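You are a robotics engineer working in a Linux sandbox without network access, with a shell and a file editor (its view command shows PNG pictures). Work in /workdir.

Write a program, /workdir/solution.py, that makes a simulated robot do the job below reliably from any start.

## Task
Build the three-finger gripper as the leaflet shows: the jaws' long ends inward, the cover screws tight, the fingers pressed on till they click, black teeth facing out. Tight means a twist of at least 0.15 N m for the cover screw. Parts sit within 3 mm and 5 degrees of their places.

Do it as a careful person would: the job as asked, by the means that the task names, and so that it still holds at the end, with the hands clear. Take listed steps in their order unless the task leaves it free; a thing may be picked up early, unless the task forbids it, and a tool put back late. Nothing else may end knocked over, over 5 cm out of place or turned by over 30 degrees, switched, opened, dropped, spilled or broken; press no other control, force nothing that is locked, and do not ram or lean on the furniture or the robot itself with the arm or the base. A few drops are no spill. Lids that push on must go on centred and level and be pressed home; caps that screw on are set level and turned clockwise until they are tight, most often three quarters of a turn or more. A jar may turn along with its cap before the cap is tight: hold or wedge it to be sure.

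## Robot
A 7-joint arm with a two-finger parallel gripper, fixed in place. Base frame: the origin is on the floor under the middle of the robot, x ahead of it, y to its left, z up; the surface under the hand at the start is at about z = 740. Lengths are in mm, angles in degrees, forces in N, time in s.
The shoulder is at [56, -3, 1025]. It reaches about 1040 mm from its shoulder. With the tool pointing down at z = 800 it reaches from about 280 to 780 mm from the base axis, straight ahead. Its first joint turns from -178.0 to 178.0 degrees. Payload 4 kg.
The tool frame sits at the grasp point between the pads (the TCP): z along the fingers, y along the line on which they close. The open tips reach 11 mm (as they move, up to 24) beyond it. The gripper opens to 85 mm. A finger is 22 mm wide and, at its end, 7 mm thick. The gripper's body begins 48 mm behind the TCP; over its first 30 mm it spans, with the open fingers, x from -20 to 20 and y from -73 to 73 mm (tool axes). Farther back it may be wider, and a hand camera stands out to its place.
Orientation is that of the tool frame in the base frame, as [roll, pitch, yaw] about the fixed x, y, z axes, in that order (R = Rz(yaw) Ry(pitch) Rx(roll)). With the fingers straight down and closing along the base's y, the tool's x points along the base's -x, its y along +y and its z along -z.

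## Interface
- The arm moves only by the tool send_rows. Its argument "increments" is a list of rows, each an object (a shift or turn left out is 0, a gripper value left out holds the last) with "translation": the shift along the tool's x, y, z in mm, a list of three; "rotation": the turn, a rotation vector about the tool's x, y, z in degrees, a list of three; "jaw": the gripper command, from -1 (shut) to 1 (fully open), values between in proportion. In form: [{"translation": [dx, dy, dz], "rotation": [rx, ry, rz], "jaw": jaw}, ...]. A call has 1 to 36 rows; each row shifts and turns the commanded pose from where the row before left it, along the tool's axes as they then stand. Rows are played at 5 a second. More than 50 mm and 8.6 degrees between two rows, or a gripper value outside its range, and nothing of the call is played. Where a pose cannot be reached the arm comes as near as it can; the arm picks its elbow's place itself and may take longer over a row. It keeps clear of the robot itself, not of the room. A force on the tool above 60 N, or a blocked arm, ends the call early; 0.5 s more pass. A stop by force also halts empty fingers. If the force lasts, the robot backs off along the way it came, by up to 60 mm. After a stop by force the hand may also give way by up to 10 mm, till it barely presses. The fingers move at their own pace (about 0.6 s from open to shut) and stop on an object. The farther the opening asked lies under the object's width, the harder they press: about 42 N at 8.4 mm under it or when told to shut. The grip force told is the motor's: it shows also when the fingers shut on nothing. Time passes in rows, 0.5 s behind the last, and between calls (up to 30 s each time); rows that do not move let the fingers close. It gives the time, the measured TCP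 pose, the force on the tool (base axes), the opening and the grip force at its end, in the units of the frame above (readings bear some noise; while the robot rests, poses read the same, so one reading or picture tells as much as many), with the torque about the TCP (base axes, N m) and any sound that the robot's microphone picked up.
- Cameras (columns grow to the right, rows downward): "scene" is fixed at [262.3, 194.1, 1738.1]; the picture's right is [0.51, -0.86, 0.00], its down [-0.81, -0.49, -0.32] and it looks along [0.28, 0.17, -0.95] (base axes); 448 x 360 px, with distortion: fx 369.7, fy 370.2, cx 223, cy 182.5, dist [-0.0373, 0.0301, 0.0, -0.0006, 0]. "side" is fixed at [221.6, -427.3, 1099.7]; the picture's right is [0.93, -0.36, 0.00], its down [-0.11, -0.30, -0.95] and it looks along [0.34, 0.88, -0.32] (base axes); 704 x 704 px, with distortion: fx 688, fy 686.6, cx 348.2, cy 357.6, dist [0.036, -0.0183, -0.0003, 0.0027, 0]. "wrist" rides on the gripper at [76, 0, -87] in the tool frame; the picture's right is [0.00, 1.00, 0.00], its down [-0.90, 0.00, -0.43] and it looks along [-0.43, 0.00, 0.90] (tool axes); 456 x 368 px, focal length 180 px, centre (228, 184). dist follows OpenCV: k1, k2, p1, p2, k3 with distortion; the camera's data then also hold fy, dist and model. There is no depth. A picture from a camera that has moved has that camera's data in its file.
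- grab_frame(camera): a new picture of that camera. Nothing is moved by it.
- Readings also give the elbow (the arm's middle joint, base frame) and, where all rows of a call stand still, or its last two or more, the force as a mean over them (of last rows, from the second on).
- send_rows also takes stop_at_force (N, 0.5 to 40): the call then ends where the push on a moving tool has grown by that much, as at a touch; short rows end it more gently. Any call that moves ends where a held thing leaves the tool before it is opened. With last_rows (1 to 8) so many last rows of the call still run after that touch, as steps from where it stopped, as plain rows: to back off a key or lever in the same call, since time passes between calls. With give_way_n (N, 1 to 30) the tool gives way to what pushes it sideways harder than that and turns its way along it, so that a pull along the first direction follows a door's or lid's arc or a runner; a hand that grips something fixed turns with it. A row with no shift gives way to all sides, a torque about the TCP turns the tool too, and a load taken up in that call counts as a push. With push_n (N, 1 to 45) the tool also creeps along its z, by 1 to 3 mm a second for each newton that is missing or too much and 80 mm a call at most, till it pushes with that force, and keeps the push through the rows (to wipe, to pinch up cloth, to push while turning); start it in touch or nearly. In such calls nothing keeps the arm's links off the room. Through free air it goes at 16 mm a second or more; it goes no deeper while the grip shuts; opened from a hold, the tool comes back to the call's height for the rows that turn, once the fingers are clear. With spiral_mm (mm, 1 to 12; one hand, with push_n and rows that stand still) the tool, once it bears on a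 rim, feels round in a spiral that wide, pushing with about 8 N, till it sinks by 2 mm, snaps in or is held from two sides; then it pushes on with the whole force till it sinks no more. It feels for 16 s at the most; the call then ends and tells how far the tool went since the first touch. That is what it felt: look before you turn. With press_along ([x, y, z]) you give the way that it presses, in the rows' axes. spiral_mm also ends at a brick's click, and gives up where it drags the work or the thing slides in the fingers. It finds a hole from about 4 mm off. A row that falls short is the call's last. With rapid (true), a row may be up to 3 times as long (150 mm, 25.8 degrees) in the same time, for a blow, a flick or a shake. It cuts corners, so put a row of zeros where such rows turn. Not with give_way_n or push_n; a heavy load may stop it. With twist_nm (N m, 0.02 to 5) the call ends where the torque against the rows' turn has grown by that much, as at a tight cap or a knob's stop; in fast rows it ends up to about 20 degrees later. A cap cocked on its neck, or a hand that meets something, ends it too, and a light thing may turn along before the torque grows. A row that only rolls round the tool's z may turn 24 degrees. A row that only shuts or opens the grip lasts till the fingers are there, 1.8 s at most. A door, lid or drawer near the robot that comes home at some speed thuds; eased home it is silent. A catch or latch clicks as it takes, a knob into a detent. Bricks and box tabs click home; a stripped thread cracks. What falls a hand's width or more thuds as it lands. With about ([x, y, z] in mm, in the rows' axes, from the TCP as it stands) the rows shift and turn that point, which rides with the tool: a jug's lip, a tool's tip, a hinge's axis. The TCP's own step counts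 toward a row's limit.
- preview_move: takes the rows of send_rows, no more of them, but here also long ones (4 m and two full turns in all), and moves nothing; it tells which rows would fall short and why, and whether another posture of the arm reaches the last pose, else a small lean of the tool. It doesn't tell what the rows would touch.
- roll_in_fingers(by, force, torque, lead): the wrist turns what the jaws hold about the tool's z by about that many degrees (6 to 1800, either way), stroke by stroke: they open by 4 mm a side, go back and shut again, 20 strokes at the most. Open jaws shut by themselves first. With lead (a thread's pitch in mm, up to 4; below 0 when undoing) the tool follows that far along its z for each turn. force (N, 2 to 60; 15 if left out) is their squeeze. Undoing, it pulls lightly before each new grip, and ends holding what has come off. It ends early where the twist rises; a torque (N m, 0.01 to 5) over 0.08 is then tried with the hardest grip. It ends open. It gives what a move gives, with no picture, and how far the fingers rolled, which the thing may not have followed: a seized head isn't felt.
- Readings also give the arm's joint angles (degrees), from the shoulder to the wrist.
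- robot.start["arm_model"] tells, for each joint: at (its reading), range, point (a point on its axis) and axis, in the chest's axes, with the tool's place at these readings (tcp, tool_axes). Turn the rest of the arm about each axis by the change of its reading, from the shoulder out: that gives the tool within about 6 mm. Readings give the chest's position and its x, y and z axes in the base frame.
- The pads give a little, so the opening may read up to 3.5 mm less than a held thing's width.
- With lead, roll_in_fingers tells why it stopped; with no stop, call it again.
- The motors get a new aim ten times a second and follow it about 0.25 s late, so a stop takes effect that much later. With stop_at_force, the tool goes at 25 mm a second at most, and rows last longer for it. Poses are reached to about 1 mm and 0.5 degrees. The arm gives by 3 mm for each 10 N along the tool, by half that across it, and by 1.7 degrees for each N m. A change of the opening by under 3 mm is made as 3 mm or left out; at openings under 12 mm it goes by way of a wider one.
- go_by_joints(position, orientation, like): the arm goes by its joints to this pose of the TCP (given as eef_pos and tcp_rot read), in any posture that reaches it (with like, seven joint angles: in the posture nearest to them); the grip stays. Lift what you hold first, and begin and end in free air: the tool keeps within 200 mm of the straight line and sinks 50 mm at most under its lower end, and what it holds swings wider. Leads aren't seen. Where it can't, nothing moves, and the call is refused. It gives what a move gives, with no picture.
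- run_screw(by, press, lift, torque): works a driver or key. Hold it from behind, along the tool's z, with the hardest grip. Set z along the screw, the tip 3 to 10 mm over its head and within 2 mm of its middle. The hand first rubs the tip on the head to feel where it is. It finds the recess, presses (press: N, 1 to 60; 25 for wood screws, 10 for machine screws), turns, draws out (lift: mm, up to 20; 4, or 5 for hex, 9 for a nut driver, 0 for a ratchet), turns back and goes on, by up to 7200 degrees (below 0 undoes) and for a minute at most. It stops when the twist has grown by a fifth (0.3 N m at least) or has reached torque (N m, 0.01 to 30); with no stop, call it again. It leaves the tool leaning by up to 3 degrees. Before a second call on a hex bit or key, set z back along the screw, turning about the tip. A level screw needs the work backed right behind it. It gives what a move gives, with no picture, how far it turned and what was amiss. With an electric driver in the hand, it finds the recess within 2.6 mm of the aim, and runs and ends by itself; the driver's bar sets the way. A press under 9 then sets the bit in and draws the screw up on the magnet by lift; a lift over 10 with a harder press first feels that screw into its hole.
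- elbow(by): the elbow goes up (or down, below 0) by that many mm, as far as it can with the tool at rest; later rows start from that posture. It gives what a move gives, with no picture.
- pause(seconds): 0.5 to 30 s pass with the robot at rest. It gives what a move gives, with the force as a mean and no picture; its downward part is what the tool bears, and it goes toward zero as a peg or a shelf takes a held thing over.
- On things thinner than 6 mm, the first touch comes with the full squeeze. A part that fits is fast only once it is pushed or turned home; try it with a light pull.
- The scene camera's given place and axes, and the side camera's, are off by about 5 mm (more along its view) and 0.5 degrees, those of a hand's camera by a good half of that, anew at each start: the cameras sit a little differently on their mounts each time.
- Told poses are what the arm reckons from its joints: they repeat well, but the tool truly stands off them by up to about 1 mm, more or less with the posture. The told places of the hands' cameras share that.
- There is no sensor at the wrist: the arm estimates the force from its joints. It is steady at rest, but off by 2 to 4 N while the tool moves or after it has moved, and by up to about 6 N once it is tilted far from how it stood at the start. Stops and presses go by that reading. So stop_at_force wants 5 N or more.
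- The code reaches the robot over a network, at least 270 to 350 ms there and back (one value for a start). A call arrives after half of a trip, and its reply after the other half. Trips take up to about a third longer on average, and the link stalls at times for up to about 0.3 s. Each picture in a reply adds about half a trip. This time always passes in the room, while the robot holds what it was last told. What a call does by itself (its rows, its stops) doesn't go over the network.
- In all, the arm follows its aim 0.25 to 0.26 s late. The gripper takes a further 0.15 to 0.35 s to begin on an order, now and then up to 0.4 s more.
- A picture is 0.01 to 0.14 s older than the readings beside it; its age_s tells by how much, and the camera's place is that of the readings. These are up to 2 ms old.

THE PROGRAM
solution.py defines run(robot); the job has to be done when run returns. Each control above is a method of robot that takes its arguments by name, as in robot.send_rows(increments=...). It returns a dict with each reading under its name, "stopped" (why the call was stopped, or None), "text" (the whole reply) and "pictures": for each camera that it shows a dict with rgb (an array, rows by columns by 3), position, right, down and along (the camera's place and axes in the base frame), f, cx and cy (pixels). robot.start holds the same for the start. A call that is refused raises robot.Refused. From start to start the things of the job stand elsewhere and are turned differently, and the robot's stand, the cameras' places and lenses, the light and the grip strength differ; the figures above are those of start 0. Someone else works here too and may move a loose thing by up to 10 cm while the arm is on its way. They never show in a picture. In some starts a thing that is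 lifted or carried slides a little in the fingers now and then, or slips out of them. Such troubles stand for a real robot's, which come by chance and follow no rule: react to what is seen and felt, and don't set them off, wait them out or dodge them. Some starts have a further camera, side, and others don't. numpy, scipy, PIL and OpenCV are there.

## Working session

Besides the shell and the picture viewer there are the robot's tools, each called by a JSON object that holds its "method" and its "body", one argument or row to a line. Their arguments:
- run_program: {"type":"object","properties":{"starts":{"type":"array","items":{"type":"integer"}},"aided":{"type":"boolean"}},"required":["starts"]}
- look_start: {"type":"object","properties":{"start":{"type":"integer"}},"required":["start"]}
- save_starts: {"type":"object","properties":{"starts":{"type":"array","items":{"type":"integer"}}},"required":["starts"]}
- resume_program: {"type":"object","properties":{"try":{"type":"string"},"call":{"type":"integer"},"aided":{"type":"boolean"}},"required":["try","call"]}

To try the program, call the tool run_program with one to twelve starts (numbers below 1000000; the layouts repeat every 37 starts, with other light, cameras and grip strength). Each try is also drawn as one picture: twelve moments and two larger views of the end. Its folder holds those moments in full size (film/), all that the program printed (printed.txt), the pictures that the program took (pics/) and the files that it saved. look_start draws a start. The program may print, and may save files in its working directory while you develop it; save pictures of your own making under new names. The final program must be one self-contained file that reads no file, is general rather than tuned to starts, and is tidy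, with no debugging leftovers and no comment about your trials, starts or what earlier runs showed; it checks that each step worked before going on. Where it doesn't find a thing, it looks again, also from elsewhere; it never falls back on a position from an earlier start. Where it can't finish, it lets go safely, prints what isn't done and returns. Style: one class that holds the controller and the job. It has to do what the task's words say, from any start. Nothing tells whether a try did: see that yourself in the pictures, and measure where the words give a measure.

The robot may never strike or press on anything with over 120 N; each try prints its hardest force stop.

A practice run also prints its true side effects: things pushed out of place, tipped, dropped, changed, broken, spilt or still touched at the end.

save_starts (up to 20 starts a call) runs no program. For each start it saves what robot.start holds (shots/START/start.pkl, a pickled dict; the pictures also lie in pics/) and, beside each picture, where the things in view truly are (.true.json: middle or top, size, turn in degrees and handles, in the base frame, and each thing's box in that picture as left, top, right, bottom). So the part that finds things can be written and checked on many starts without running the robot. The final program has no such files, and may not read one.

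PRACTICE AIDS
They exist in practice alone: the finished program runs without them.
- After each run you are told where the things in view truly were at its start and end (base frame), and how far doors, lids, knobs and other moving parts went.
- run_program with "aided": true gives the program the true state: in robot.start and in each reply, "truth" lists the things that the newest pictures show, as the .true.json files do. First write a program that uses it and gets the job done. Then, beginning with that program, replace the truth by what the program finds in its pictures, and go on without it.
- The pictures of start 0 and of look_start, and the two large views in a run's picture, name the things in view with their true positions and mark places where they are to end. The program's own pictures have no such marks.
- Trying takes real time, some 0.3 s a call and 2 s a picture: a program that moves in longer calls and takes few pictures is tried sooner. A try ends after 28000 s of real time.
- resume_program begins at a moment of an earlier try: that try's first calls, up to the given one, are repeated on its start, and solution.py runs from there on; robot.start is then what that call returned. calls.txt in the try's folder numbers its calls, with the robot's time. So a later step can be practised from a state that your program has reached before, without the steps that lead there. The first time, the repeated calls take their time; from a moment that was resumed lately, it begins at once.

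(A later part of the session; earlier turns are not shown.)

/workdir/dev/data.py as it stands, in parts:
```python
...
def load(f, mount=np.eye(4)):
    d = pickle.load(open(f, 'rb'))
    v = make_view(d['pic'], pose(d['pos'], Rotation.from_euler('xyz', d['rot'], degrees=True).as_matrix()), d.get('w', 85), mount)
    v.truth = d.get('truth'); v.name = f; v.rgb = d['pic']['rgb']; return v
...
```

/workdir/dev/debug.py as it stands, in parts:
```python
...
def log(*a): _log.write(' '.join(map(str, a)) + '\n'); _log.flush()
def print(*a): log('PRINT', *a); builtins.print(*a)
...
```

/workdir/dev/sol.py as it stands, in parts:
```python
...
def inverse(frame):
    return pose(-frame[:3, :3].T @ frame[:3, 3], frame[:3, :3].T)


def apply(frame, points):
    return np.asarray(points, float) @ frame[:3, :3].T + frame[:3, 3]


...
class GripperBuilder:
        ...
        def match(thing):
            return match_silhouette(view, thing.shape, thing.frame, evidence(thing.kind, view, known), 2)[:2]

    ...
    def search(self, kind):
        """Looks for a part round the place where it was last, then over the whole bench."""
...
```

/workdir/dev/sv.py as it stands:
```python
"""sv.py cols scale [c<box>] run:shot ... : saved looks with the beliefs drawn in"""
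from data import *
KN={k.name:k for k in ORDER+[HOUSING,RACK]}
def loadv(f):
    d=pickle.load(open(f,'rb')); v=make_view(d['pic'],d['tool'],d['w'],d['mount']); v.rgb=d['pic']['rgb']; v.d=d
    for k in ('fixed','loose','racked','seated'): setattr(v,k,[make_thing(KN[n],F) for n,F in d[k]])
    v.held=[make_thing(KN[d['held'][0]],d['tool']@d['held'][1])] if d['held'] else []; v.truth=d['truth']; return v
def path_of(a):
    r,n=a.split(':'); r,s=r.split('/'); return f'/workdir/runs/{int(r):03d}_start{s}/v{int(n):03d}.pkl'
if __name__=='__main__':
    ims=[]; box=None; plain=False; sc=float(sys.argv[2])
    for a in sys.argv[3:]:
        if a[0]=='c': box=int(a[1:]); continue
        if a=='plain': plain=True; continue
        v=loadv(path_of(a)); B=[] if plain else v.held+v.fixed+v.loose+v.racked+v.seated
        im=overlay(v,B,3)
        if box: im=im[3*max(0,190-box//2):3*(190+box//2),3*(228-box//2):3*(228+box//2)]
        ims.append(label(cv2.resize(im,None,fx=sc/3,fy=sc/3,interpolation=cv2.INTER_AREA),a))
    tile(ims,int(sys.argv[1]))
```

{"method": "run_program", "body": {
  "starts": [1,3,4,6,7,8,11,13,16,17,19,31],
  "aided": true
}}

```text
start 1: the program ran to its end; ended at 1525 s after 649 calls; force stops 0; side effects: none; picture: runs/022_start1/film.png
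truly, at the start (base frame, mm): gripper piston middle [416.0, 384.0, 772.0], turned 8.0 degrees; bronze gland ring middle [404.0, 157.0, 744.0], turned 166.0 degrees; wedge cone middle [552.0, 338.0, 747.0], turned 170.0 degrees; gripper cover middle [668.0, 466.0, 750.0], turned -85.0 degrees; base jaw middle [797.0, -142.0, 757.0], turned 17.0 degrees; base jaw middle [601.0, -189.0, 757.0], turned -180.0 degrees; base jaw middle [437.0, 72.0, 757.0], turned -71.0 degrees; gripper finger middle [513.0, 11.0, 750.0], turned 110.0 degrees; cover screw middle [700.0, -58.0, 773.0], turned -90.0 degrees; gripper finger middle [689.0, 36.0, 750.0], turned -79.0 degrees; cover screw middle [700.0, -94.0, 773.0], turned -90.0 degrees; gripper finger middle [666.0, 158.0, 750.0], turned -152.0 degrees; cover screw middle [700.0, -130.0, 773.0], turned -90.0 degrees
truly, at the end (base frame, mm): gripper piston middle [575.0, 100.0, 804.0], turned -22.0 degrees; bronze gland ring middle [575.0, 100.0, 794.0], turned 157.0 degrees; wedge cone middle [575.0, 101.0, 804.0], turned 158.0 degrees; gripper cover middle [576.0, 100.0, 822.0], turned -91.0 degrees; base jaw middle [557.0, 131.0, 815.0], turned 121.0 degrees; base jaw middle [557.0, 69.0, 815.0], turned -120.0 degrees; base jaw middle [610.0, 100.0, 815.0], turned -1.0 degrees; gripper finger middle [638.0, -30.0, 750.0], turned -176.0 degrees; cover screw middle [585.0, -65.0, 745.0], turned -20.0 degrees; gripper finger middle [519.0, 220.0, 754.0], turned -32.0 degrees; cover screw middle [608.0, 67.0, 823.0], turned 178.0 degrees; gripper finger middle [554.0, 249.0, 748.0], turned -67.0 degrees; cover screw middle [552.0, 9.0, 751.0], turned -15.0 degrees; gripper leaflet middle [908.0, 113.0, 873.0], turned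 -86.0 degrees
Setback: the part slipped out of the fingers.
Setback: the part slipped out of the fingers.
Setback: the cover does not go home.
Not done: 3 screw not fitted, 3 finger not fitted, 3 screw not tight.

start 3: the program ran to its end; ended at 1348 s after 716 calls; force stops 0; side effects: none; picture: runs/022_start3/film.png
truly, at the start (base frame, mm): gripper piston middle [636.0, -8.0, 772.0], turned 46.0 degrees; bronze gland ring middle [442.0, 70.0, 744.0], turned 69.0 degrees; wedge cone middle [446.0, 413.0, 747.0], turned 11.0 degrees; gripper cover middle [743.0, 364.0, 750.0], turned 15.0 degrees; base jaw middle [719.0, 49.0, 757.0], turned 100.0 degrees; base jaw middle [569.0, -66.0, 757.0], turned 67.0 degrees; base jaw middle [623.0, -159.0, 757.0], turned -123.0 degrees; gripper finger middle [684.0, -310.0, 750.0], turned 75.0 degrees; cover screw middle [700.0, -58.0, 773.0], turned -90.0 degrees; gripper finger middle [561.0, -2.0, 750.0], turned -75.0 degrees; cover screw middle [700.0, -94.0, 773.0], turned -90.0 degrees; gripper finger middle [397.0, -147.0, 750.0], turned 146.0 degrees; cover screw middle [700.0, -130.0, 773.0], turned -90.0 degrees; yellow t-handle hex key middle [700.0, -192.0, 800.0], turned -180.0 degrees
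truly, at the end (base frame, mm): gripper piston middle [575.0, 101.0, 804.0], turned 62.0 degrees; bronze gland ring middle [575.0, 100.0, 794.0], turned 67.0 degrees; wedge cone middle [582.0, 263.0, 747.0], turned -48.0 degrees; gripper cover middle [491.0, 196.0, 758.0], turned 36.0 degrees; base jaw middle [613.0, 129.0, 829.0], turned -120.0 degrees; base jaw middle [560.0, 100.0, 826.0], turned -150.0 degrees; base jaw middle [644.0, 76.0, 767.0], turned -104.0 degrees; gripper finger middle [623.0, -10.0, 750.0], turned -46.0 degrees; cover screw middle [602.0, 68.0, 823.0], turned -32.0 degrees; gripper finger middle [486.0, 4.0, 754.0], turned 117.0 degrees; cover screw middle [677.0, 56.0, 745.0], turned 46.0 degrees; gripper finger middle [477.0, -82.0, 754.0], turned -23.0 degrees; cover screw middle [635.0, -27.0, 746.0], turned -121.0 degrees; yellow t-handle hex key middle [700.0, -192.0, 800.0], turned -180.0 degrees; gripper leaflet middle [877.0, 20.0, 873.0], turned -94.0 degrees
Not done: 1 cone not fitted, 3 jaw not fitted, 1 cover not fitted, 3 screw not fitted, 3 finger not fitted, 3 screw not tight.

start 4: the program ran to its end; ended at 1015 s after 526 calls; force stops 0; side effects: none; picture: runs/022_start4/film.png
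truly, at the start (base frame, mm): gripper piston middle [621.0, 401.0, 772.0], turned 166.0 degrees; bronze gland ring middle [442.0, 238.0, 744.0], turned 125.0 degrees; wedge cone middle [397.0, 348.0, 747.0], turned 79.0 degrees; gripper cover middle [624.0, 248.0, 750.0], turned 109.0 degrees; base jaw middle [444.0, -91.0, 757.0], turned 157.0 degrees; base jaw middle [452.0, -196.0, 757.0], turned 124.0 degrees; base jaw middle [597.0, -381.0, 757.0], turned -144.0 degrees; gripper finger middle [612.0, -196.0, 750.0], turned -169.0 degrees; cover screw middle [700.0, -158.0, 773.0], turned -90.0 degrees; gripper finger middle [746.0, 103.0, 750.0], turned -26.0 degrees; cover screw middle [700.0, -194.0, 773.0], turned -90.0 degrees; gripper finger middle [441.0, -307.0, 750.0], turned 169.0 degrees; cover screw middle [700.0, -230.0, 773.0], turned -90.0 degrees; yellow t-handle hex key middle [700.0, -292.0, 800.0], turned -180.0 degrees
truly, at the end (base frame, mm): gripper piston middle [575.0, 0.0, 804.0], turned 135.0 degrees; bronze gland ring middle [575.0, 0.0, 794.0], turned 100.0 degrees; wedge cone middle [574.0, 0.0, 804.0], turned 36.0 degrees; gripper cover middle [575.0, 0.0, 822.0], turned 30.0 degrees; base jaw middle [558.0, 31.0, 815.0], turned 120.0 degrees; base jaw middle [557.0, -30.0, 815.0], turned -120.0 degrees; base jaw middle [610.0, 0.0, 815.0], turned -1.0 degrees; gripper finger middle [585.0, -149.0, 750.0], turned -25.0 degrees; cover screw middle [593.0, -24.0, 824.0], turned -115.0 degrees; gripper finger middle [614.0, 98.0, 768.0], turned 116.0 degrees; cover screw middle [572.0, -26.0, 824.0], turned -133.0 degrees; gripper finger middle [471.0, -176.0, 750.0], turned 77.0 degrees; cover screw middle [565.0, -21.0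, 835.0], turned -28.0 degrees; yellow t-handle hex key middle [700.0, -292.0, 800.0], turned -180.0 degrees
Not done: 3 screw not fitted, 3 finger not fitted, 3 screw not tight.

start 6: the program ran to its end; ended at 850 s after 432 calls; force stops 0; side effects: none; picture: runs/022_start6/film.png
truly, at the start (base frame, mm): gripper piston middle [381.0, 424.0, 772.0], turned -85.0 degrees; bronze gland ring middle [454.0, 641.0, 744.0], turned -144.0 degrees; wedge cone middle [481.0, 426.0, 747.0], turned -115.0 degrees; gripper cover middle [634.0, 550.0, 750.0], turned -45.0 degrees; base jaw middle [669.0, 253.0, 757.0], turned -86.0 degrees; base jaw middle [602.0, 95.0, 757.0], turned 71.0 degrees; base jaw middle [430.0, 254.0, 757.0], turned -24.0 degrees; gripper finger middle [579.0, 405.0, 750.0], turned 59.0 degrees; cover screw middle [700.0, 142.0, 773.0], turned -90.0 degrees; gripper finger middle [526.0, 29.0, 750.0], turned 104.0 degrees; cover screw middle [700.0, 106.0, 773.0], turned -90.0 degrees; gripper finger middle [446.0, 110.0, 750.0], turned -78.0 degrees; cover screw middle [700.0, 70.0, 773.0], turned -90.0 degrees
truly, at the end (base frame, mm): gripper piston middle [574.0, 300.0, 805.0], turned -100.0 degrees; bronze gland ring middle [574.0, 300.0, 794.0], turned 172.0 degrees; wedge cone middle [575.0, 301.0, 804.0], turned -113.0 degrees; gripper cover middle [574.0, 301.0, 822.0], turned -90.0 degrees; base jaw middle [557.0, 270.0, 815.0], turned -120.0 degrees; base jaw middle [557.0, 331.0, 815.0], turned 120.0 degrees; base jaw middle [611.0, 301.0, 815.0], turned 0.0 degrees; gripper finger middle [579.0, 405.0, 750.0], turned 59.0 degrees; cover screw middle [597.0, 338.0, 822.0], turned -64.0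 degrees; gripper finger middle [526.0, 29.0, 750.0], turned 104.0 degrees; cover screw middle [531.0, 300.0, 822.0], turned -55.0 degrees; gripper finger middle [446.0, 110.0, 750.0], turned -78.0 degrees; cover screw middle [531.0, 300.0, 840.0], turned -115.0 degrees
Setback: the screw does not go home.
Setback: the part slipped out of the fingers.
Setback: the screw does not go home.
Setback: no screw is to be seen.
Setback: no more searching.
Setback: no more searching.
Setback: no more searching.
Setback: no more searching.
Setback: no more searching.
Setback: no more searching.
Setback: no more searching.
Gave up: no more searching.
Not done: 1 screw not fitted, 3 finger not fitted, 3 screw not tight.

start 7: the program ran to its end; ended at 1373 s after 707 calls; force stops 0; side effects: none; picture: runs/022_start7/film.png
truly, at the start (base frame, mm): gripper piston middle [479.0, 311.0, 772.0], turned 2.0 degrees; bronze gland ring middle [478.0, 581.0, 744.0], turned 170.0 degrees; wedge cone middle [552.0, 554.0, 747.0], turned 104.0 degrees; gripper cover middle [680.0, 486.0, 750.0], turned 85.0 degrees; base jaw middle [674.0, -113.0, 757.0], turned -16.0 degrees; base jaw middle [561.0, 60.0, 757.0], turned -164.0 degrees; base jaw middle [413.0, 78.0, 757.0], turned 168.0 degrees; gripper finger middle [775.0, 344.0, 750.0], turned -170.0 degrees; cover screw middle [750.0, 92.0, 773.0], turned -90.0 degrees; gripper finger middle [538.0, 121.0, 750.0], turned -173.0 degrees; cover screw middle [750.0, 56.0, 773.0], turned -90.0 degrees; gripper finger middle [766.0, 205.0, 750.0], turned 20.0 degrees; cover screw middle [750.0, 20.0, 773.0], turned -90.0 degrees; yellow t-handle hex key middle [750.0, -42.0, 800.0], turned -180.0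 degrees
truly, at the end (base frame, mm): gripper piston middle [625.0, 250.0, 804.0], turned 4.0 degrees; bronze gland ring middle [625.0, 251.0, 794.0], turned 127.0 degrees; wedge cone middle [624.0, 250.0, 804.0], turned 90.0 degrees; gripper cover middle [508.0, 299.0, 774.0], turned 37.0 degrees; base jaw middle [566.0, 178.0, 767.0], turned 1.0 degrees; base jaw middle [574.0, 113.0, 752.0], turned 76.0 degrees; base jaw middle [472.0, 240.0, 749.0], turned -24.0 degrees; gripper finger middle [415.0, 314.0, 750.0], turned 10.0 degrees; cover screw middle [589.0, 84.0, 745.0], turned -12.0 degrees; gripper finger middle [685.0, 146.0, 768.0], turned 1.0 degrees; cover screw middle [644.0, 233.0, 814.0], turned -20.0 degrees; gripper finger middle [626.0, 197.0, 822.0], turned -118.0 degrees; cover screw middle [663.0, 164.0, 751.0], turned -15.0 degrees; yellow t-handle hex key middle [750.0, -42.0, 800.0], turned -180.0 degrees; gripper leaflet middle [920.0, 224.0, 873.0], turned -93.0 degrees
Not done: 3 jaw not fitted, 1 cover not fitted, 3 screw not fitted, 3 finger not fitted, 3 screw not tight.

start 8: the program ran to its end; ended at 943 s after 473 calls; force stops 0; side effects: none; picture: runs/022_start8/film.png
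truly, at the start (base frame, mm): gripper piston middle [686.0, 156.0, 772.0], turned -32.0 degrees; bronze gland ring middle [426.0, 280.0, 744.0], turned -179.0 degrees; wedge cone middle [447.0, 507.0, 747.0], turned -105.0 degrees; gripper cover middle [592.0, 426.0, 750.0], turned 96.0 degrees; base jaw middle [489.0, 71.0, 757.0], turned -57.0 degrees; base jaw middle [700.0, 284.0, 757.0], turned -79.0 degrees; base jaw middle [641.0, 7.0, 757.0], turned 22.0 degrees; gripper finger middle [591.0, 88.0, 750.0], turned -67.0 degrees; cover screw middle [700.0, 42.0, 773.0], turned -90.0 degrees; gripper finger middle [509.0, -19.0, 750.0], turned -66.0 degrees; cover screw middle [700.0, 6.0, 773.0], turned -90.0 degrees; gripper finger middle [499.0, -160.0, 750.0], turned 115.0 degrees; cover screw middle [700.0, -30.0, 773.0], turned -90.0 degrees; yellow t-handle hex key middle [700.0, -92.0, 800.0], turned -180.0 degrees; gripper leaflet middle [850.0, 149.0, 873.0], turned -89.0 degrees
truly, at the end (base frame, mm): gripper piston middle [575.0, 200.0, 804.0], turned -31.0 degrees; bronze gland ring middle [574.0, 200.0, 794.0], turned 168.0 degrees; wedge cone middle [575.0, 201.0, 804.0], turned -135.0 degrees; gripper cover middle [575.0, 200.0, 822.0], turned 150.0 degrees; base jaw middle [557.0, 170.0, 815.0], turned -120.0 degrees; base jaw middle [557.0, 231.0, 815.0], turned 120.0 degrees; base jaw middle [611.0, 200.0, 815.0], turned 0.0 degrees; gripper finger middle [596.0, 59.0, 748.0], turned 94.0 degrees; cover screw middle [597.0, 238.0, 822.0], turned -119.0 degrees; gripper finger middle [528.0, 94.0, 750.0], turned -101.0 degrees; cover screw middle [531.0, 200.0, 822.0], turned -146.0 degrees; gripper finger middle [501.0, 65.0,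 748.0], turned 54.0 degrees; cover screw middle [597.0, 162.0, 822.0], turned 0.0 degrees; yellow t-handle hex key middle [700.0, -92.0, 800.0], turned -180.0 degrees; gripper leaflet middle [850.0, 149.0, 873.0], turned -89.0 degrees
Not done: 3 finger not fitted, 3 screw not tight.

start 11: the program ran to its end; ended at 1092 s after 566 calls; force stops 0; side effects: none; picture: runs/022_start11/film.png
truly, at the start (base frame, mm): gripper piston middle [416.0, 241.0, 772.0], turned 59.0 degrees; bronze gland ring middle [346.0, 384.0, 744.0], turned -171.0 degrees; wedge cone middle [690.0, 364.0, 747.0], turned 97.0 degrees; gripper cover middle [590.0, 476.0, 750.0], turned 177.0 degrees; base jaw middle [482.0, 297.0, 757.0], turned 102.0 degrees; base jaw middle [823.0, 38.0, 757.0], turned 2.0 degrees; base jaw middle [523.0, 26.0, 757.0], turned 101.0 degrees; gripper finger middle [519.0, 162.0, 750.0], turned 68.0 degrees; cover screw middle [700.0, 142.0, 773.0], turned -90.0 degrees; gripper finger middle [655.0, 161.0, 750.0], turned 60.0 degrees; cover screw middle [700.0, 106.0, 773.0], turned -90.0 degrees; gripper finger middle [724.0, 253.0, 750.0], turned -46.0 degrees; cover screw middle [700.0, 70.0, 773.0], turned -90.0 degrees; yellow t-handle hex key middle [700.0, 8.0, 800.0], turned -180.0 degrees
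truly, at the end (base frame, mm): gripper piston middle [575.0, 300.0, 804.0], turned 59.0 degrees; bronze gland ring middle [575.0, 300.0, 794.0], turned 173.0 degrees; wedge cone middle [575.0, 301.0, 804.0], turned 98.0 degrees; gripper cover middle [576.0, 301.0, 822.0], turned 150.0 degrees; base jaw middle [557.0, 331.0, 815.0], turned 120.0 degrees; base jaw middle [610.0, 301.0, 815.0], turned 0.0 degrees; base jaw middle [557.0, 269.0, 815.0], turned -120.0 degrees; gripper finger middle [452.0, 223.0, 748.0], turned -137.0 degrees; cover screw middle [671.0, 270.0, 745.0], turned -93.0 degrees; gripper finger middle [503.0, 31.0, 750.0], turned -171.0 degrees; cover screw middle [621.0, 215.0, 745.0], turned -71.0 degrees; gripper finger middle [545.0, 295.0, 846.0], turned -170.0 degrees; cover screw middle [721.0, 303.0, 745.0], turned 7.0 degrees; yellow t-handle hex key middle [700.0, 8.0, 800.0], turned -180.0 degrees
Not done: 3 screw not fitted, 3 finger not fitted, 3 screw not tight.

start 13: the program ran to its end; ended at 1367 s after 756 calls; force stops 0; side effects: none; picture: runs/022_start13/film.png
truly, at the start (base frame, mm): gripper piston middle [414.0, 348.0, 772.0], turned -98.0 degrees; bronze gland ring middle [449.0, 237.0, 744.0], turned 91.0 degrees; wedge cone middle [529.0, 419.0, 747.0], turned 170.0 degrees; gripper cover middle [683.0, 403.0, 750.0], turned -131.0 degrees; base jaw middle [533.0, -195.0, 757.0], turned 99.0 degrees; base jaw middle [514.0, 143.0, 757.0], turned 82.0 degrees; base jaw middle [621.0, 72.0, 757.0], turned -125.0 degrees; gripper finger middle [536.0, -27.0, 750.0], turned -73.0 degrees; cover screw middle [750.0, 42.0, 773.0], turned -90.0 degrees; gripper finger middle [720.0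, 127.0, 750.0], turned 177.0 degrees; cover screw middle [750.0, 6.0, 773.0], turned -90.0 degrees; gripper finger middle [716.0, -46.0, 750.0], turned 45.0 degrees; cover screw middle [750.0, -30.0, 773.0], turned -90.0 degrees; yellow t-handle hex key middle [750.0, -92.0, 800.0], turned 180.0 degrees
truly, at the end (base frame, mm): gripper piston middle [606.0, 228.0, 844.0], turned -128.0 degrees; bronze gland ring middle [498.0, 309.0, 744.0], turned 154.0 degrees; wedge cone middle [413.0, 89.0, 747.0], turned -58.0 degrees; gripper cover middle [669.0, 339.0, 750.0], turned -83.0 degrees; base jaw middle [625.0, 208.0, 793.0], turned 146.0 degrees; base jaw middle [636.0, 195.0, 799.0], turned 93.0 degrees; base jaw middle [615.0, 153.0, 829.0], turned -119.0 degrees; gripper finger middle [744.0, 205.0, 754.0], turned 95.0 degrees; cover screw middle [729.0, 178.0, 745.0], turned -145.0 degrees; gripper finger middle [653.0, 200.0, 823.0], turned 8.0 degrees; cover screw middle [688.0, 68.0, 745.0], turned -144.0 degrees; gripper finger middle [543.0, 105.0, 750.0], turned -99.0 degrees; cover screw middle [611.0, 191.0, 783.0], turned 69.0 degrees; yellow t-handle hex key middle [750.0, -92.0, 800.0], turned 180.0 degrees; gripper leaflet middle [954.0, 192.0, 873.0], turned -94.0 degrees
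Not done: 1 piston not fitted, 1 gland ring not fitted, 1 cone not fitted, 3 jaw not fitted, 1 cover not fitted, 3 screw not fitted, 3 finger not fitted, 3 screw not tight.

start 16: the program ran to its end; ended at 1542 s after 721 calls; force stops 0; side effects: none; picture: runs/022_start16/film.png
truly, at the start (base frame, mm): gripper piston middle [594.0, 188.0, 772.0], turned 135.0 degrees; bronze gland ring middle [473.0, 433.0, 744.0], turned 81.0 degrees; wedge cone middle [725.0, 388.0, 747.0], turned 147.0 degrees; gripper cover middle [611.0, 518.0, 750.0], turned -4.0 degrees; base jaw middle [389.0, 108.0, 757.0], turned -107.0 degrees; base jaw middle [508.0, -14.0, 757.0], turned -92.0 degrees; base jaw middle [492.0, 64.0, 757.0], turned 66.0 degrees; gripper finger middle [856.0, 94.0, 750.0], turned -85.0 degrees; cover screw middle [700.0, 142.0, 773.0], turned -90.0 degrees; gripper finger middle [487.0, 135.0, 750.0], turned -6.0 degrees; cover screw middle [700.0, 106.0, 773.0], turned -90.0 degrees; gripper finger middle [476.0, 233.0, 750.0], turned 37.0 degrees; cover screw middle [700.0, 70.0, 773.0], turned -90.0 degrees
truly, at the end (base frame, mm): gripper piston middle [591.0, 134.0, 757.0], turned -176.0 degrees; bronze gland ring middle [550.0, 413.0, 744.0], turned -100.0 degrees; wedge cone middle [746.0, 267.0, 747.0], turned -61.0 degrees; gripper cover middle [441.0, 566.0, 750.0], turned 63.0 degrees; base jaw middle [565.0, 240.0, 829.0], turned 120.0 degrees; base jaw middle [619.0, 227.0, 767.0], turned -1.0 degrees; base jaw middle [290.0, 349.0, 749.0], turned 152.0 degrees; gripper finger middle [497.0, 110.0, 748.0], turned -128.0 degrees; cover screw middle [624.0, 300.0, 809.0], turned -29.0 degrees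; gripper finger middle [567.0, 298.0, 803.0], turned 113.0 degrees; cover screw middle [618.0, 250.0, 761.0], turned -26.0 degrees; gripper finger middle [478.0, 316.0, 768.0], turned 120.0 degrees; cover screw middle [609.0, 268.0, 823.0], turned 0.0 degrees; yellow t-handle hex key middle [700.0, 8.0, 800.0], turned -180.0 degrees; gripper leaflet middle [906.0, 341.0, 873.0], turned -87.0 degrees
Not done: 1 piston not fitted, 1 gland ring not fitted, 1 cone not fitted, 3 jaw not fitted, 1 cover not fitted, 3 screw not fitted, 3 finger not fitted, 3 screw not tight.

start 17: the program ran to its end; ended at 1176 s after 590 calls; force stops 0; side effects: none; picture: runs/022_start17/film.png
truly, at the start (base frame, mm): gripper piston middle [439.0, 372.0, 772.0], turned 60.0 degrees; bronze gland ring middle [673.0, 430.0, 744.0], turned -72.0 degrees; wedge cone middle [500.0, 561.0, 747.0], turned -16.0 degrees; gripper cover middle [626.0, 570.0, 750.0], turned -60.0 degrees; base jaw middle [588.0, 337.0, 757.0], turned -72.0 degrees; base jaw middle [405.0, -1.0, 757.0], turned 13.0 degrees; base jaw middle [504.0, -53.0, 757.0], turned 96.0 degrees; gripper finger middle [778.0, 16.0, 750.0], turned 152.0 degrees; cover screw middle [700.0, 42.0, 773.0], turned -90.0 degrees; gripper finger middle [613.0, 3.0, 750.0], turned 10.0 degrees; cover screw middle [700.0, 6.0, 773.0], turned -90.0 degrees; gripper finger middle [555.0, 100.0, 750.0], turned 144.0 degrees; cover screw middle [700.0, -30.0, 773.0], turned -90.0 degrees
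truly, at the end (base frame, mm): gripper piston middle [575.0, 200.0, 804.0], turned 30.0 degrees; bronze gland ring middle [575.0, 200.0, 794.0], turned -83.0 degrees; wedge cone middle [575.0, 200.0, 804.0], turned -32.0 degrees; gripper cover middle [576.0, 201.0, 822.0], turned -90.0 degrees; base jaw middle [557.0, 170.0, 815.0], turned -120.0 degrees; base jaw middle [611.0, 201.0, 815.0], turned 0.0 degrees; base jaw middle [557.0, 231.0, 815.0], turned 120.0 degrees; gripper finger middle [411.0, 214.0, 750.0], turned 42.0 degrees; cover screw middle [665.0, 159.0, 745.0], turned -71.0 degrees; gripper finger middle [509.0, 136.0, 778.0], turned 4.0 degrees; cover screw middle [558.0, 112.0, 746.0], turned -51.0 degrees; gripper finger middle [451.0, 127.0, 750.0], turned -128.0 degrees; cover screw middle [614.0, 159.0, 829.0], turned 0.0 degrees; yellow t-handle hex key middle [700.0, -92.0, 800.0], turned -180.0 degrees
Not done: 3 screw not fitted, 3 finger not fitted, 3 screw not tight.

start 19: the program ran to its end; ended at 1274 s after 686 calls; force stops 0; side effects: none; picture: runs/022_start19/film.png
truly, at the start (base frame, mm): gripper piston middle [703.0, 404.0, 772.0], turned -5.0 degrees; bronze gland ring middle [412.0, 212.0, 744.0], turned -79.0 degrees; wedge cone middle [408.0, 495.0, 747.0], turned -42.0 degrees; gripper cover middle [652.0, 561.0, 750.0], turned 140.0 degrees; base jaw middle [736.0, 168.0, 757.0], turned 37.0 degrees; base jaw middle [437.0, 150.0, 757.0], turned 164.0 degrees; base jaw middle [473.0, 1.0, 757.0], turned 61.0 degrees; gripper finger middle [577.0, 103.0, 750.0], turned 99.0 degrees; cover screw middle [700.0, 42.0, 773.0], turned -90.0 degrees; gripper finger middle [541.0,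 -118.0, 750.0], turned 139.0 degrees; cover screw middle [700.0, 6.0, 773.0], turned -90.0 degrees; gripper finger middle [381.0, -92.0, 750.0], turned -22.0 degrees; cover screw middle [700.0, -30.0, 773.0], turned -90.0 degrees; yellow t-handle hex key middle [700.0, -92.0, 800.0], turned -180.0 degrees
truly, at the end (base frame, mm): gripper piston middle [719.0, 315.0, 757.0], turned -61.0 degrees; bronze gland ring middle [410.0, 194.0, 744.0], turned -161.0 degrees; wedge cone middle [548.0, 206.0, 819.0], turned -41.0 degrees; gripper cover middle [493.0, 305.0, 757.0], turned 22.0 degrees; base jaw middle [631.0, 76.0, 749.0], turned 157.0 degrees; base jaw middle [407.0, 255.0, 749.0], turned 123.0 degrees; base jaw middle [568.0, 202.0, 790.0], turned -85.0 degrees; gripper finger middle [505.0, -204.0, 768.0], turned 164.0 degrees; cover screw middle [590.0, 204.0, 783.0], turned 5.0 degrees; gripper finger middle [486.0, 69.0, 754.0], turned -15.0 degrees; cover screw middle [574.0, 109.0, 745.0], turned -31.0 degrees; gripper finger middle [444.0, 158.0, 752.0], turned -4.0 degrees; cover screw middle [591.0, 109.0, 751.0], turned -15.0 degrees; yellow t-handle hex key middle [700.0, -92.0, 800.0], turned -180.0 degrees
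Not done: 1 piston not fitted, 1 gland ring not fitted, 1 cone not fitted, 3 jaw not fitted, 1 cover not fitted, 3 screw not fitted, 3 finger not fitted, 3 screw not tight.

start 31: the program ran to its end; ended at 1253 s after 668 calls; force stops 0; side effects: none; picture: runs/022_start31/film.png
truly, at the start (base frame, mm): gripper piston middle [681.0, 149.0, 772.0], turned 0.0 degrees; bronze gland ring middle [384.0, 301.0, 744.0], turned -59.0 degrees; wedge cone middle [472.0, 161.0, 747.0], turned 170.0 degrees; gripper cover middle [636.0, 415.0, 750.0], turned -174.0 degrees; base jaw middle [734.0, -197.0, 757.0], turned 157.0 degrees; base jaw middle [587.0, -76.0, 757.0], turned -21.0 degrees; base jaw middle [423.0, 106.0, 757.0], turned 8.0 degrees; gripper finger middle [746.0, 59.0, 750.0], turned 80.0 degrees; cover screw middle [700.0, 42.0, 773.0], turned -90.0 degrees; gripper finger middle [685.0, 241.0, 750.0], turned 49.0 degrees; cover screw middle [700.0, 6.0, 773.0], turned -90.0 degrees; gripper finger middle [436.0, -163.0, 750.0], turned 73.0 degrees; cover screw middle [700.0, -30.0, 773.0], turned -90.0 degrees
truly, at the end (base frame, mm): gripper piston middle [575.0, 200.0, 804.0], turned 0.0 degrees; bronze gland ring middle [574.0, 200.0, 794.0], turned -71.0 degrees; wedge cone middle [575.0, 200.0, 804.0], turned 171.0 degrees; gripper cover middle [601.0, 318.0, 756.0], turned 163.0 degrees; base jaw middle [617.0, 178.0, 829.0], turned -118.0 degrees; base jaw middle [695.0, 152.0, 752.0], turned -147.0 degrees; base jaw middle [426.0, 150.0, 758.0], turned 179.0 degrees; gripper finger middle [528.0, 69.0, 750.0], turned 86.0 degrees; cover screw middle [451.0, 407.0, 751.0], turned 159.0 degrees; gripper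 finger middle [460.0, 199.0, 748.0], turned -9.0 degrees; cover screw middle [673.0, 90.0, 751.0], turned 70.0 degrees; gripper finger middle [530.0, 180.0, 840.0], turned -143.0 degrees; cover screw middle [599.0, 105.0, 745.0], turned 14.0 degrees; yellow t-handle hex key middle [700.0, -92.0, 800.0], turned -180.0 degrees; gripper leaflet middle [905.0, 185.0, 873.0], turned -92.0 degrees
Not done: 3 jaw not fitted, 1 cover not fitted, 3 screw not fitted, 3 finger not fitted, 3 screw not tight.
```

```bash
cd /workdir; grep -A200 -m1 "PICK screw" runs/022_start6/log.txt | grep -v -E "look|send[0-9]+  .*\]  $" | cut -c1-230 | head -64
```

```text
PICK screw@[700.6 142.1 773. ] y0 tilt0 score 0.96 final True price 1.0 w13/25/25 pick [ 11.5 714.8 801.9 -26.4  -0.   -0. ] place [ 29.5 686.6 850.8   0.5  -0.    0. ] true [700.0, 142.0, 773.0] y-90.0 tilt0 err[0.6 0.1 0. ]
   #208 t412 send5 {'stop_at_force': 16} [700.3 141.9 815.4] [-26.4  -0.   -0.1] F [ 0.7  1.2 -1.1] w 25.6 q [ 16.  52.  70. -20.]  
   #209 t413 send4 {'stop_at_force': 12} [700.5 142.3 805.9] [-26.4  -0.1   0.4] F [ 0.6  1.7 -0.3] w 25.6 q [ 15.  53.  68. -20.]  
   #210 t415 send4 {'stop_at_force': 9.5} [701.  142.  802.1] [-26.4  -0.   -0.1] F [-0.5 -0.6 -0.8] w 25.6 q [ 15.  52.  68. -20.]  
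  grip pick sup 0.61 shift [-0.7  0.3  0.2] turn [ 0.  0. -0.] screw@[700.3 141.8 773.3] y165 tilt0 true [700.0, 142.0, 773.0] y-90.0 tilt0 err[ 0.3 -0.2  0.3]
INSERT screw [597.3 338.6 811. ] tool [597.8 339.2 851.1]
  grip check sup 0.49 0.64 0.63 0.26 0.23 0.25 shift [ 0.2 -0.1  0.5] turn [ 0.   0.4 -0. ] screw@[597.7 339.  843.8] y-150 tilt0 true [597.0, 339.0, 844.0] y-46.0 tilt0 err[ 0.7  0.  -0.2]
  refit housing [ 0.3  0.2 -0.  -0. ] sup 0.68 len 968
   #217 t425 send4 {'stop_at_force': 12} [597.7 339.5 864.3] [ 0.7 -0.1  0. ] F [ 0.9  0.9 -0.6] w 13.0 q [ 8. 55. 72.  2.]  
   #218 t427 send4 {'stop_at_force': 9.5} [598.3 338.7 860.6] [ 0.4 -0.4  0.2] F [-0.3  0.4 -1.9] w 13.0 q [ 7. 55. 72.  1.]  
   #219 t429 send8 {'stop_at_force': 7} [599.1 339.6 853.8] [ 0.1 -0.3 -0.3] F [ 2.2  1.4 -0.9] w 11.9 q [ 8. 55. 71.  1.] stopped in row 7: the force on the tool changed by as much a 
   #220 t431 send4 {'stop_at_force': 9} [599.  339.5 853.8] [ 0.8 -0.3 -0. ] F [3.4 1.2 3.4] w 11.9 q [ 7. 55. 71.  2.]  
   #221 t448 send8 {'push_n': 10, 'spiral_mm': 4} [601.1 340.9 851.8] [ 5.  -3.   0.3] F [-9.1 -5.3  9.7] w 12.2 q [ 6. 49. 77.  5.]  {'the tool went since the first touch': [2.1, 1.5, -1.9]}
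  refit screw [-0.4  0.2  0.   0. ] sup 0.83 len 102
  refit screw [-0.3  0.1  0.   0. ] sup 0.86 len 101
  observe 38 0.2s ['scre 1.00', 'scre 1.00'] loose 3
PICK screw@[700.3 106.2 773. ] y0 tilt0 score 0.96 final True price 1.0 w13/25/25 pick [  8.6 708.3 801.9   6.5  -0.    0. ] place [ 29.5 610.4 850.9   0.6  -0.    0. ] true [700.0, 106.0, 773.0] y-90.0 tilt0 err[0.3 0.2 0. ]
   #230 t466 send5 {'stop_at_force': 16} [699.9 106.5 815.9] [ 6.3  0.2 -0. ] F [-1.2  1.  -1.4] w 25.2 q [ 8. 55. 68. 10.]  
   #231 t467 send4 {'stop_at_force': 12} [700.5 106.  806. ] [ 6.9 -0.2  0.2] F [-1.   1.1 -1. ] w 25.2 q [ 8. 54. 67. 10.]  
   #232 t469 send4 {'stop_at_force': 9.5} [700.2 105.6 801.1] [ 6.4 -0.3 -0.3] F [-2.   0.5 -0.8] w 25.2 q [ 8. 54. 67. 10.]  
  grip pick sup 0.53 shift [ 0.5 -0.1 -0.8] turn [ 0. -0.  0.] screw@[700.6 105.8 773.4] y-165 tilt0 true [700.0, 106.0, 773.0] y-89.0 tilt1 err[ 0.6 -0.2  0.4]
INSERT screw [531.3 300.4 811. ] tool [531.  300.1 850.1]
  grip check sup 0.56 0.58 0.26 0.19 0.23 0.22 shift [-0.1  0.  -0. ] turn [-0.  0.  0.] screw@[530.6 300.2 844.3] y-150 tilt0 true [530.0, 300.0, 844.0] y-74.0 tilt1 err[0.6 0.2 0.3]
  refit housing [-0.2  0.  -0.  -0. ] sup 0.83 len 452
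   #239 t480 send4 {'stop_at_force': 12} [531.  301.1 862.9] [ 0.3  0.2 -0.1] F [-0.9  0.7 -0.5] w 13.0 q [ 5. 78. 59.  1.]  
   #240 t482 send4 {'stop_at_force': 9.5} [531.  300.1 859. ] [ 0.9 -0.2  0.2] F [-0.9  1.3 -0.2] w 13.0 q [ 5. 78. 59.  1.]  
   #241 t484 send7 {'stop_at_force': 7} [531.2 300.2 853. ] [ 0.5 -0.1  0.3] F [-0.5  2.7  3.6] w 11.5 q [ 5. 78. 58.  1.]  
   #242 t486 send3 {'stop_at_force': 7} [531.  300.2 852.9] [ 0.5  0.4 -0. ] F [-0.1  1.9  0. ] w 11.5 q [ 5. 79. 58.  1.] stopped in row 3: the force on the tool changed by as much a 
   #243 t487 send5 {'stop_at_force': 9} [531.1 300.2 852.9] [0.4 0.2 0.2] F [-3.3 -0.3  6.9] w 11.5 q [ 5. 78. 58.  1.]  
   #244 t494 send8 {'push_n': 10, 'spiral_mm': 4} [530.7 299.9 852.6] [0.5 1.6 0.4] F [-0.7  1.2  0. ] w 11.5 q [ 5. 80. 55.  1.] stopped in row 8: it sank and bears again, or is held from t {'the tool went since the first touch':
PRINT Setback: the screw does not go home.
RECOVER
   #245 t495 send3  [530.1 300.  877.4] [0.5 1.6 0.4] F [ 0.   0.8 -1.1] w 2.5 q [ 5. 79. 59.  1.] stopped in row 3: the held thing left the tool; the commande 
PRINT Setback: the part slipped out of the fingers.
RECOVER
  refit screw [-0.3  0.2 -0.   0. ] sup 0.85 len 84
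  observe 41 0.3s ['scre 1.00'] loose 3
PICK screw@[700.1  70.2 773. ] y0 tilt0 score 0.96 final True price 1.1 w13/25/25 pick [  5.7 703.6 801.9  54.4  -0.    0. ] place [ 29.5 610.4 850.9   0.6  -0.    0. ] true [700.0, 70.0, 773.0] y-90.0 tilt0 err[0.1 0.2 0. ]
   #252 t511 send11 {'stop_at_force': 16} [699.7  70.2 814.9] [54.3 -0.1  0.4] F [-0.4  0.7 -0.4] w 25.6 q [-3. 55. 67. 53.]  
   #253 t512 send4 {'stop_at_force': 12} [699.3  70.2 806.4] [54.8  0.2 -0.2] F [ 0.8 -1.1 -0.7] w 25.6 q [-3. 57. 65. 53.]  
   #254 t514 send5 {'stop_at_force': 9.5} [700.4  70.2 801.4] [54.3 -0.   0.3] F [-1.3  0.9 -0.5] w 25.6 q [-3. 56. 66. 53.]  
  grip pick sup 0.53 shift [ 0.4 -0.4 -0.5] turn [-0.  0.  0.] screw@[700.5  71.1 774.2] y-120 tilt0 true [700.0, 70.0, 773.0] y-90.0 tilt0 err[0.5 1.1 1.2]
INSERT screw [531.3 300.4 811. ] tool [531.2 299.8 850.4]
  grip check sup 0.41 0.47 0.46 0.21 0.16 0.18 shift [0.1 0.  0. ] turn [-0. -0.  0.] screw@[531.8 301.  844.4] y-150 tilt1 true [531.0, 300.0, 843.0] y-120.0 tilt0 err[0.8 1.  1.4]
  refit housing [ 0.   0.3 -0.  -0. ] sup 0.82 len 448
   #261 t526 send4 {'stop_at_force': 12} [531.5 300.6 872. ] [0.4 0.1 0.1] F [-0.8  0.5 -1.5] w 11.2 q [ 5. 77. 61.  0.] stopped in row 4: the force on the tool changed by as much a 
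   #262 t528 send16 {'stop_at_force': 7} [531.6 300.6 871.9] [0.4 0.1 0.1] F [-1.1  0.6 -0.9] w 11.2 q [ 5. 77. 61.  0.] stopped in row 4: the force on the tool changed by as much a 
   #263 t530 send17 {'stop_at_force': 9} [531.6 300.6 871.6] [0.4 0.1 0.1] F [-1.   0.6 -0.8] w 11.2 q [ 5. 77. 61.  0.] stopped in row 5: the force on the tool changed by as much a 
   #264 t538 send8 {'push_n': 10, 'spiral_mm': 4} [531.  300.  869.3] [0.6 1.6 0.1] F [ 0.3 -0.8  0.3] w 11.2 q [ 4. 79. 58.  0.] stopped in row 8: it sank and bears again, or is held from t {'the tool went since the first touch':
PRINT Setback: the screw does not go home.
RECOVER
   #267 t546 send6 {'stop_at_force': 13} [369.6 410.2 799.9] [0.6 2.6 0. ] F [-1.2  1.4 -0.6] w 11.2 q [-1. 94. 41. -5.] stopped in row 6: the force on the tool changed by as much a 
  observe 44 0.1s ['scre 0.63'] loose 4
  observe 45 0.3s ['fing 0.81', 'scre 0.69'] loose 4
PICK screw@[367.1 407.5 751. ] y-0 tilt0 score 0.69 final True price 0.9 w13/25/25 pick [ 48.  548.4 777.9  -3.   -0.    0. ] place [ 29.5 610.4 848.9   0.6  -0.    0. ] true [369.0, 409.0, 751.0] y-41.0 tilt0 err[-1.9 -1.5  0. ]
   #278 t564 send5 {'stop_at_force': 16} [367.3 407.5 791.7] [-3.  -0.2 -0.2] F [-1.3  0.1 -1.3] w 24.8 q [-1. 92. 44. -9.]  
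   #279 t565 send4 {'stop_at_force': 12} [367.  406.8 781.9] [-2.9  0.1  0.1] F [-1.2  0.3 -0.3] w 24.8 q [-1. 93. 42. -8.]  
   #280 t567 send4 {'stop_at_force': 9.5} [367.6 408.5 777.4] [-3.   0.1  0.1] F [ 0.6 -0.1 -0.3] w 24.8 q [-1. 92. 42. -8.]  
  grip pick sup 0.20 shift [-1.1  0.  -0.5] turn [0. 0. 0.] screw@[366.7 407.8 751.1] y-135 tilt0 true [368.0, 409.0, 751.0] y-41.0 tilt0 err[-1.3 -1.2  0.1]
INSERT screw [531.3 300.4 811. ] tool [532.3 300.9 848.4]
  grip check sup 0.11 0.15 0.28 0.27 0.18 0.23 shift [ 0.3 -0.1  3.6] turn [ 0.  -0.3  0. ] screw@[531.4 300.3 841.1] y-150 tilt0 true [533.0, 302.0, 844.0] y-55.0 tilt0 err[-1.6 -1.7 -2.9]
  refit housing [-0.   0.4 -0.  -0. ] sup 0.83 len 462
   #287 t577 send3 {'stop_at_force': 12} [532.  300.6 865.5] [ 0.3  0.1 -0. ] F [ 0.1  0.4 -1.3] w 13.3 q [ 2. 77. 60. -1.]  
   #288 t579 send5 {'stop_at_force': 9.5} [531.7 301.7 861.2] [ 0.2  0.1 -0. ] F [ 1.2  0.  -0.7] w 13.3 q [ 2. 77. 59. -1.]  
```

```bash
cd /workdir && grep -B22 -A3 "cover does not go" runs/022_start1/log.txt | cut -c1-250
```

```text
   #212 t429 send9  [628.1 229.9 818.4] [36.5  0.1  0.2] F [-0.4  1.3 -1.9] w 42.0 q [10. 66. 62. 41.]  
PICK cover@[630. 233. 750.] y-4 tilt0 score 0.65 final True price 3.2 w30/42/42 pick [ 20.1 668.4 773.2  36.3  -0.   -0. ] place [  9.6 580.5 845.2  50.4   0.    0. ] true [631.0, 234.0, 759.0] y-94.0 tilt9 err[-1. -1. -9.]
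   #213 t432 send5 {'stop_at_force': 16} [627.8 229.  787.2] [36.1 -0.3 -0.1] F [-0.2  2.  -0.3] w 42.0 q [10. 67. 59. 40.]  
   #214 t434 send4 {'stop_at_force': 12} [628.7 229.4 781.7] [36.5  0.2 -0.4] F [-2.4  0.7  7.6] w 42.3 q [10. 68. 57. 40.]  
   #215 t436 send7 {'stop_at_force': 9.5} [629.9 230.4 780.6] [36.3  0.2 -1. ] F [-0.8  0.1 15.5] w 40.0 q [10. 68. 57. 40.]  
   #216 t438 send2  [629.8 232.8 781.7] [36.3  0.5 -0.8] F [-1.1  1.5 16.3] w 30.8 q [10. 68. 57. 40.]  
   #217 t439 send1  [629.9 232.8 781.7] [36.4  0.5 -0.8] F [-1.   1.4 16.4] w 30.8 q [10. 68. 57. 40.]  
  look 39
  grip pick sup 0.29 shift [-1.9  0.   7.4] turn [0. 0. 0.] cover@[631.6 234.6 751.2] y-123 tilt1 true [634.0, 237.0, 759.0] y-97.0 tilt9 err[-2.4 -2.4 -7.8]
INSERT cover [574.4 100.2 812. ] tool [573.4  98.3 852.6]
   #219 t444 send16  [571.7  95.2 880.5] [50.2 -0.3  1.1] F [-0.3  1.4 -2.7] w 30.5 q [ 9. 84. 59. 55.]  
   #220 t446 send4  [574.  98. 892.] [50.5  0.1  0.1] F [ 0.   1.  -2.9] w 30.5 q [ 9. 84. 60. 55.]  
   #221 t447 send1  [574.  98. 892.] [50.5  0.1  0.1] F [ 0.1  1.  -3. ] w 30.5 q [ 9. 84. 60. 55.]  
  look 40
  grip check sup 0.16 0.31 0.27 0.23 0.24 0.24 shift [ 2.2  0.1 -2.3] turn [-0.  -1.3  0.1] cover@[576.2 101.7 863.8] y-120 tilt1 true [577.0, 102.0, 868.0] y-94.0 tilt6 err[-0.8 -0.3 -4.2]
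  refit housing [-0.3  0.1  0.  -0. ] sup 0.73 len 533
   #223 t450 send4 {'stop_at_force': 12} [571.   96.5 881.6] [50.6  1.  -0.2] F [-0.1  2.3 -1.5] w 30.5 q [ 9. 86. 57. 56.]  
   #224 t451 send5 {'stop_at_force': 9.5} [571.6  96.2 877.3] [50.1  1.4  0. ] F [-0.5  2.  -1.9] w 30.5 q [ 9. 87. 56. 56.]  
   #225 t454 send8 {'stop_at_force': 7} [571.8  95.9 868.9] [50.7  1.5  0.1] F [0.6 1.8 0.6] w 30.0 q [ 8. 87. 55. 56.]  
   #226 t456 send10 {'stop_at_force': 7} [571.9  95.9 865.3] [50.7  1.5  0.2] F [0.2 0.9 2. ] w 29.7 q [ 8. 87. 54. 56.] stopped in row 4: the force on the tool changed by as much a 
   #227 t458 send13 {'stop_at_force': 9} [571.8  95.9 865.3] [50.7  1.5  0.2] F [0.3 1.3 1.8] w 29.7 q [ 8. 87. 54. 56.] stopped in row 5: the force on the tool changed by as much a 
   #228 t466 send8 {'push_n': 10, 'spiral_mm': 4} [572.1  93.  859.7] [55.   1.3  0.9] F [ 0.   1.  -0.3] w 29.7 q [ 6. 87. 55. 60.] stopped in row 8: it sank and bears again, or is held from t {'the tool went since the first touch': [0.3, -2.6, -5.5
PRINT Setback: the cover does not go home.
RECOVER
   #229 t468 send4  [572.2  93.1 890. ] [55.   1.3  0.8] F [ 0.6  1.9 -3.3] w 29.7 q [ 6. 85. 59. 60.]  
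   #230 t471 send13  [461.4 295.2 824. ] [55.   1.5  0.9] F [ 0.5  1.4 -2.7] w 29.7 q [-0. 94. 46. 54.]  
```

```bash
cd /workdir && python3 - <<'EOF'
import re,glob,numpy as np
D=[]
for f in glob.glob('runs/017*/log.txt')+glob.glob('runs/022*/log.txt'):
    L=open(f).read().split('\n')
    for i,l in enumerate(L):
        m=re.match(r'INSERT (\S+).* tool \[(.*)\]',l)
        if m:
            z=float(m[2].split()[2]); zs=[]; sp=0; dz=0
            for k in L[i+1:i+16]:
                if 'grip check' in k: dz=float(re.search(r'shift \[(.*?)\]',k)[1].split()[2])
                if 'left the tool' in k or 'PRINT' in k: zs=[];break
                if 'stop_at_force' in k: zs.append(float(re.search(r'\} \[(.*?)\]',k)[1].split()[2]))
                elif 'spiral' in k: sp=1; break
                elif zs: break
            if zs: D.append((m[1],round(min(zs)-z-dz,1),sp))
for k in ('piston','gland','cone','jaw','cover','screw','finger'): print(k,' '.join(f"{d}{'s'*s}" for n,d,s in sorted(D) if n==k))
EOF
cd dev; python3 - <<'EOF'
import pickle,glob,numpy as np
from sv import *
for r in sorted(glob.glob('/workdir/runs/022_*/cases.dat')):
    C=pickle.load(open(r,'rb')); H=pickle.load(open(r.replace('cases.dat','v012.pkl'),'rb'))['fixed'][0][1]
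    print(r.split('/')[3][9:],end=': ')
    for c in C:
        t=c['truth']; p=apply(inverse(H),t['centre']); k=KN[c['kind']]; e=np.linalg.norm(apply(c['frame'],k.shape.centre)-t['centre']); ft=np.degrees(np.arccos(np.clip(c['frame'][2,2],-1,1)))
        print(f"{c['kind'][:4]} r{np.hypot(*p[:2]):.0f} z{p[2]:.0f} t{t['tilt']}{'' if e<2.5 and abs(ft-t['tilt'])<6 else '*'}",end=' | ')
    print()
EOF
```

```text
piston -1.0 -0.9 -0.8 -0.6 -0.6 -0.4 -0.4 -0.3 -0.3 -0.2 -0.2 -0.2 -0.1 -0.1 -0.1 -0.1 0.0 0.1 0.1 0.3 0.4
gland -0.8 -0.7 -0.5 -0.5 -0.5 -0.5 -0.4 -0.3 -0.1 -0.1 0.0 0.1 0.1 0.1 0.1 0.2 0.4 0.4 0.5 0.5 0.8
cone -0.7 -0.7 -0.6 -0.5 -0.5 -0.4 -0.2 -0.2 -0.1 -0.1 -0.1 0.1 0.1 0.2 0.4 0.4 0.5 0.6 0.9
jaw -1.2 -1.2 -1.2 -1.1 -1.0 -1.0 -0.9 -0.9 -0.9 -0.6 -0.2 -0.2 -0.1 -0.1 -0.1 -0.1 -0.1 -0.1 0.0 0.0 -0.0 0.0 0.1 0.1 0.1 0.1 0.2 0.2 0.2 0.3 0.3 0.3 0.3 0.3 0.3 0.4 0.4 0.4 0.4 0.4 0.4 0.4 0.5 0.6 0.8 0.9 0.9 9.9s 12.0s 12.8s
cover -0.1 -0.1 -0.1 0.0 0.1 0.2 0.2 0.2 0.2 0.4 0.4 0.5 0.6 0.6 0.7 15.0s
screw 0.5 0.5 0.7 0.7 0.8 0.9 1.0 1.0 1.0 1.0 1.0 1.1 1.1 1.2 1.3 1.3 1.4 1.4s 1.5 1.6s 1.6s 1.6s 1.6s 1.7s 1.9s 1.9s 2.0s 2.0s 2.2s 2.3s 2.6s 2.8s 3.7s 21.2s
finger -4.9 -4.8 -3.0 -1.4 -0.4 0.2 0.3 0.5 0.5 0.5 0.6 0.7 0.9 0.9 0.9 1.1 1.4 1.5 1.7 2.3 12.9s
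1: scre r166 z5 t76 | scre r47 z83 t76* | scre r94 z11 t0 | fing r132 z14 t90 | fing r145 z10 t93 | fing r150 z8 t117 | 
11: scre r101 z5 t77* | scre r98 z5 t77 | scre r147 z5 t77 | fing r30 z106 t0 | fing r145 z8 t117 | fing r279 z10 t93 | 
13: pist r33 z104 t0 | glan r168 z4 t180 | cone r239 z7 t180 | jaw r4 z54 t75* | jaw r45 z89 t0 | jaw r12 z59 t114* | cove r147 z10 t0* | scre r145 z5 t77* | scre r106 z5 t77 | scre r16 z43 t23* | fing r119 z14 t90* | fing r28 z83 t92 | fing r125 z10 t93 | 
16: pist r57 z104 t0 | glan r116 z4 t180* | cone r174 z7 t180 | jaw r289 z9 t90* | jaw r85 z27 t0 | jaw r61 z89 t0 | cove r298 z10 t0 | scre r49 z69 t0 | scre r66 z21 t180* | scre r47 z83 t0 | fing r8 z63 t148 | fing r206 z8 t117 | fing r98 z28 t0 | 
17: scre r98 z5 t76* | scre r89 z6 t86 | scre r56 z89 t0 | fing r92 z38 t0 | fing r145 z10 t93 | fing r165 z10 t93 | 
19: pist r184 z17 t109* | glan r165 z4 t180* | cone r30 z79 t0 | jaw r176 z9 t90 | jaw r137 z9 t90 | jaw r7 z51 t90* | cove r133 z17 t7* | scre r16 z43 t180* | scre r92 z5 t77 | scre r93 z11 t0 | fing r159 z14 t90 | fing r138 z12 t100 | 
3: cone r163 z7 t0 | jaw r48 z89 t0 | jaw r52 z90 t106 | jaw r73 z27 t0 | cove r127 z18 t7 | scre r42 z83 t0 | scre r112 z5 t76 | scre r91 z11 t180 | fing r207 z14 t90 | fing r121 z10 t93 | fing r131 z14 t90 | 
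31: jaw r157 z18 t105* | jaw r130 z12 t133* | jaw r48 z89 t0 | cove r121 z16 t6 | scre r241 z11 t180 | scre r148 z11 t180 | scre r99 z5 t77 | fing r49 z100 t0 | fing r115 z8 t117 | fing r139 z10 t93 | 
4: scre r34 z89 t0 | scre r27 z84 t88 | scre r24 z95 t63* | fing r105 z28 t0 | fing r150 z10 t93 | fing r151 z10 t93* | 
7: jaw r147 z12 t133 | jaw r150 z9 t90 | jaw r93 z27 t0 | cove r104 z46 t40 | scre r95 z11 t0 | scre r27 z74 t42* | scre r170 z5 t77* | fing r47 z100 t0 | fing r121 z28 t0* | fing r54 z82 t93 | 
8: fing r152 z8 t117 | fing r117 z10 t93 | fing r143 z8 t117 | 
```

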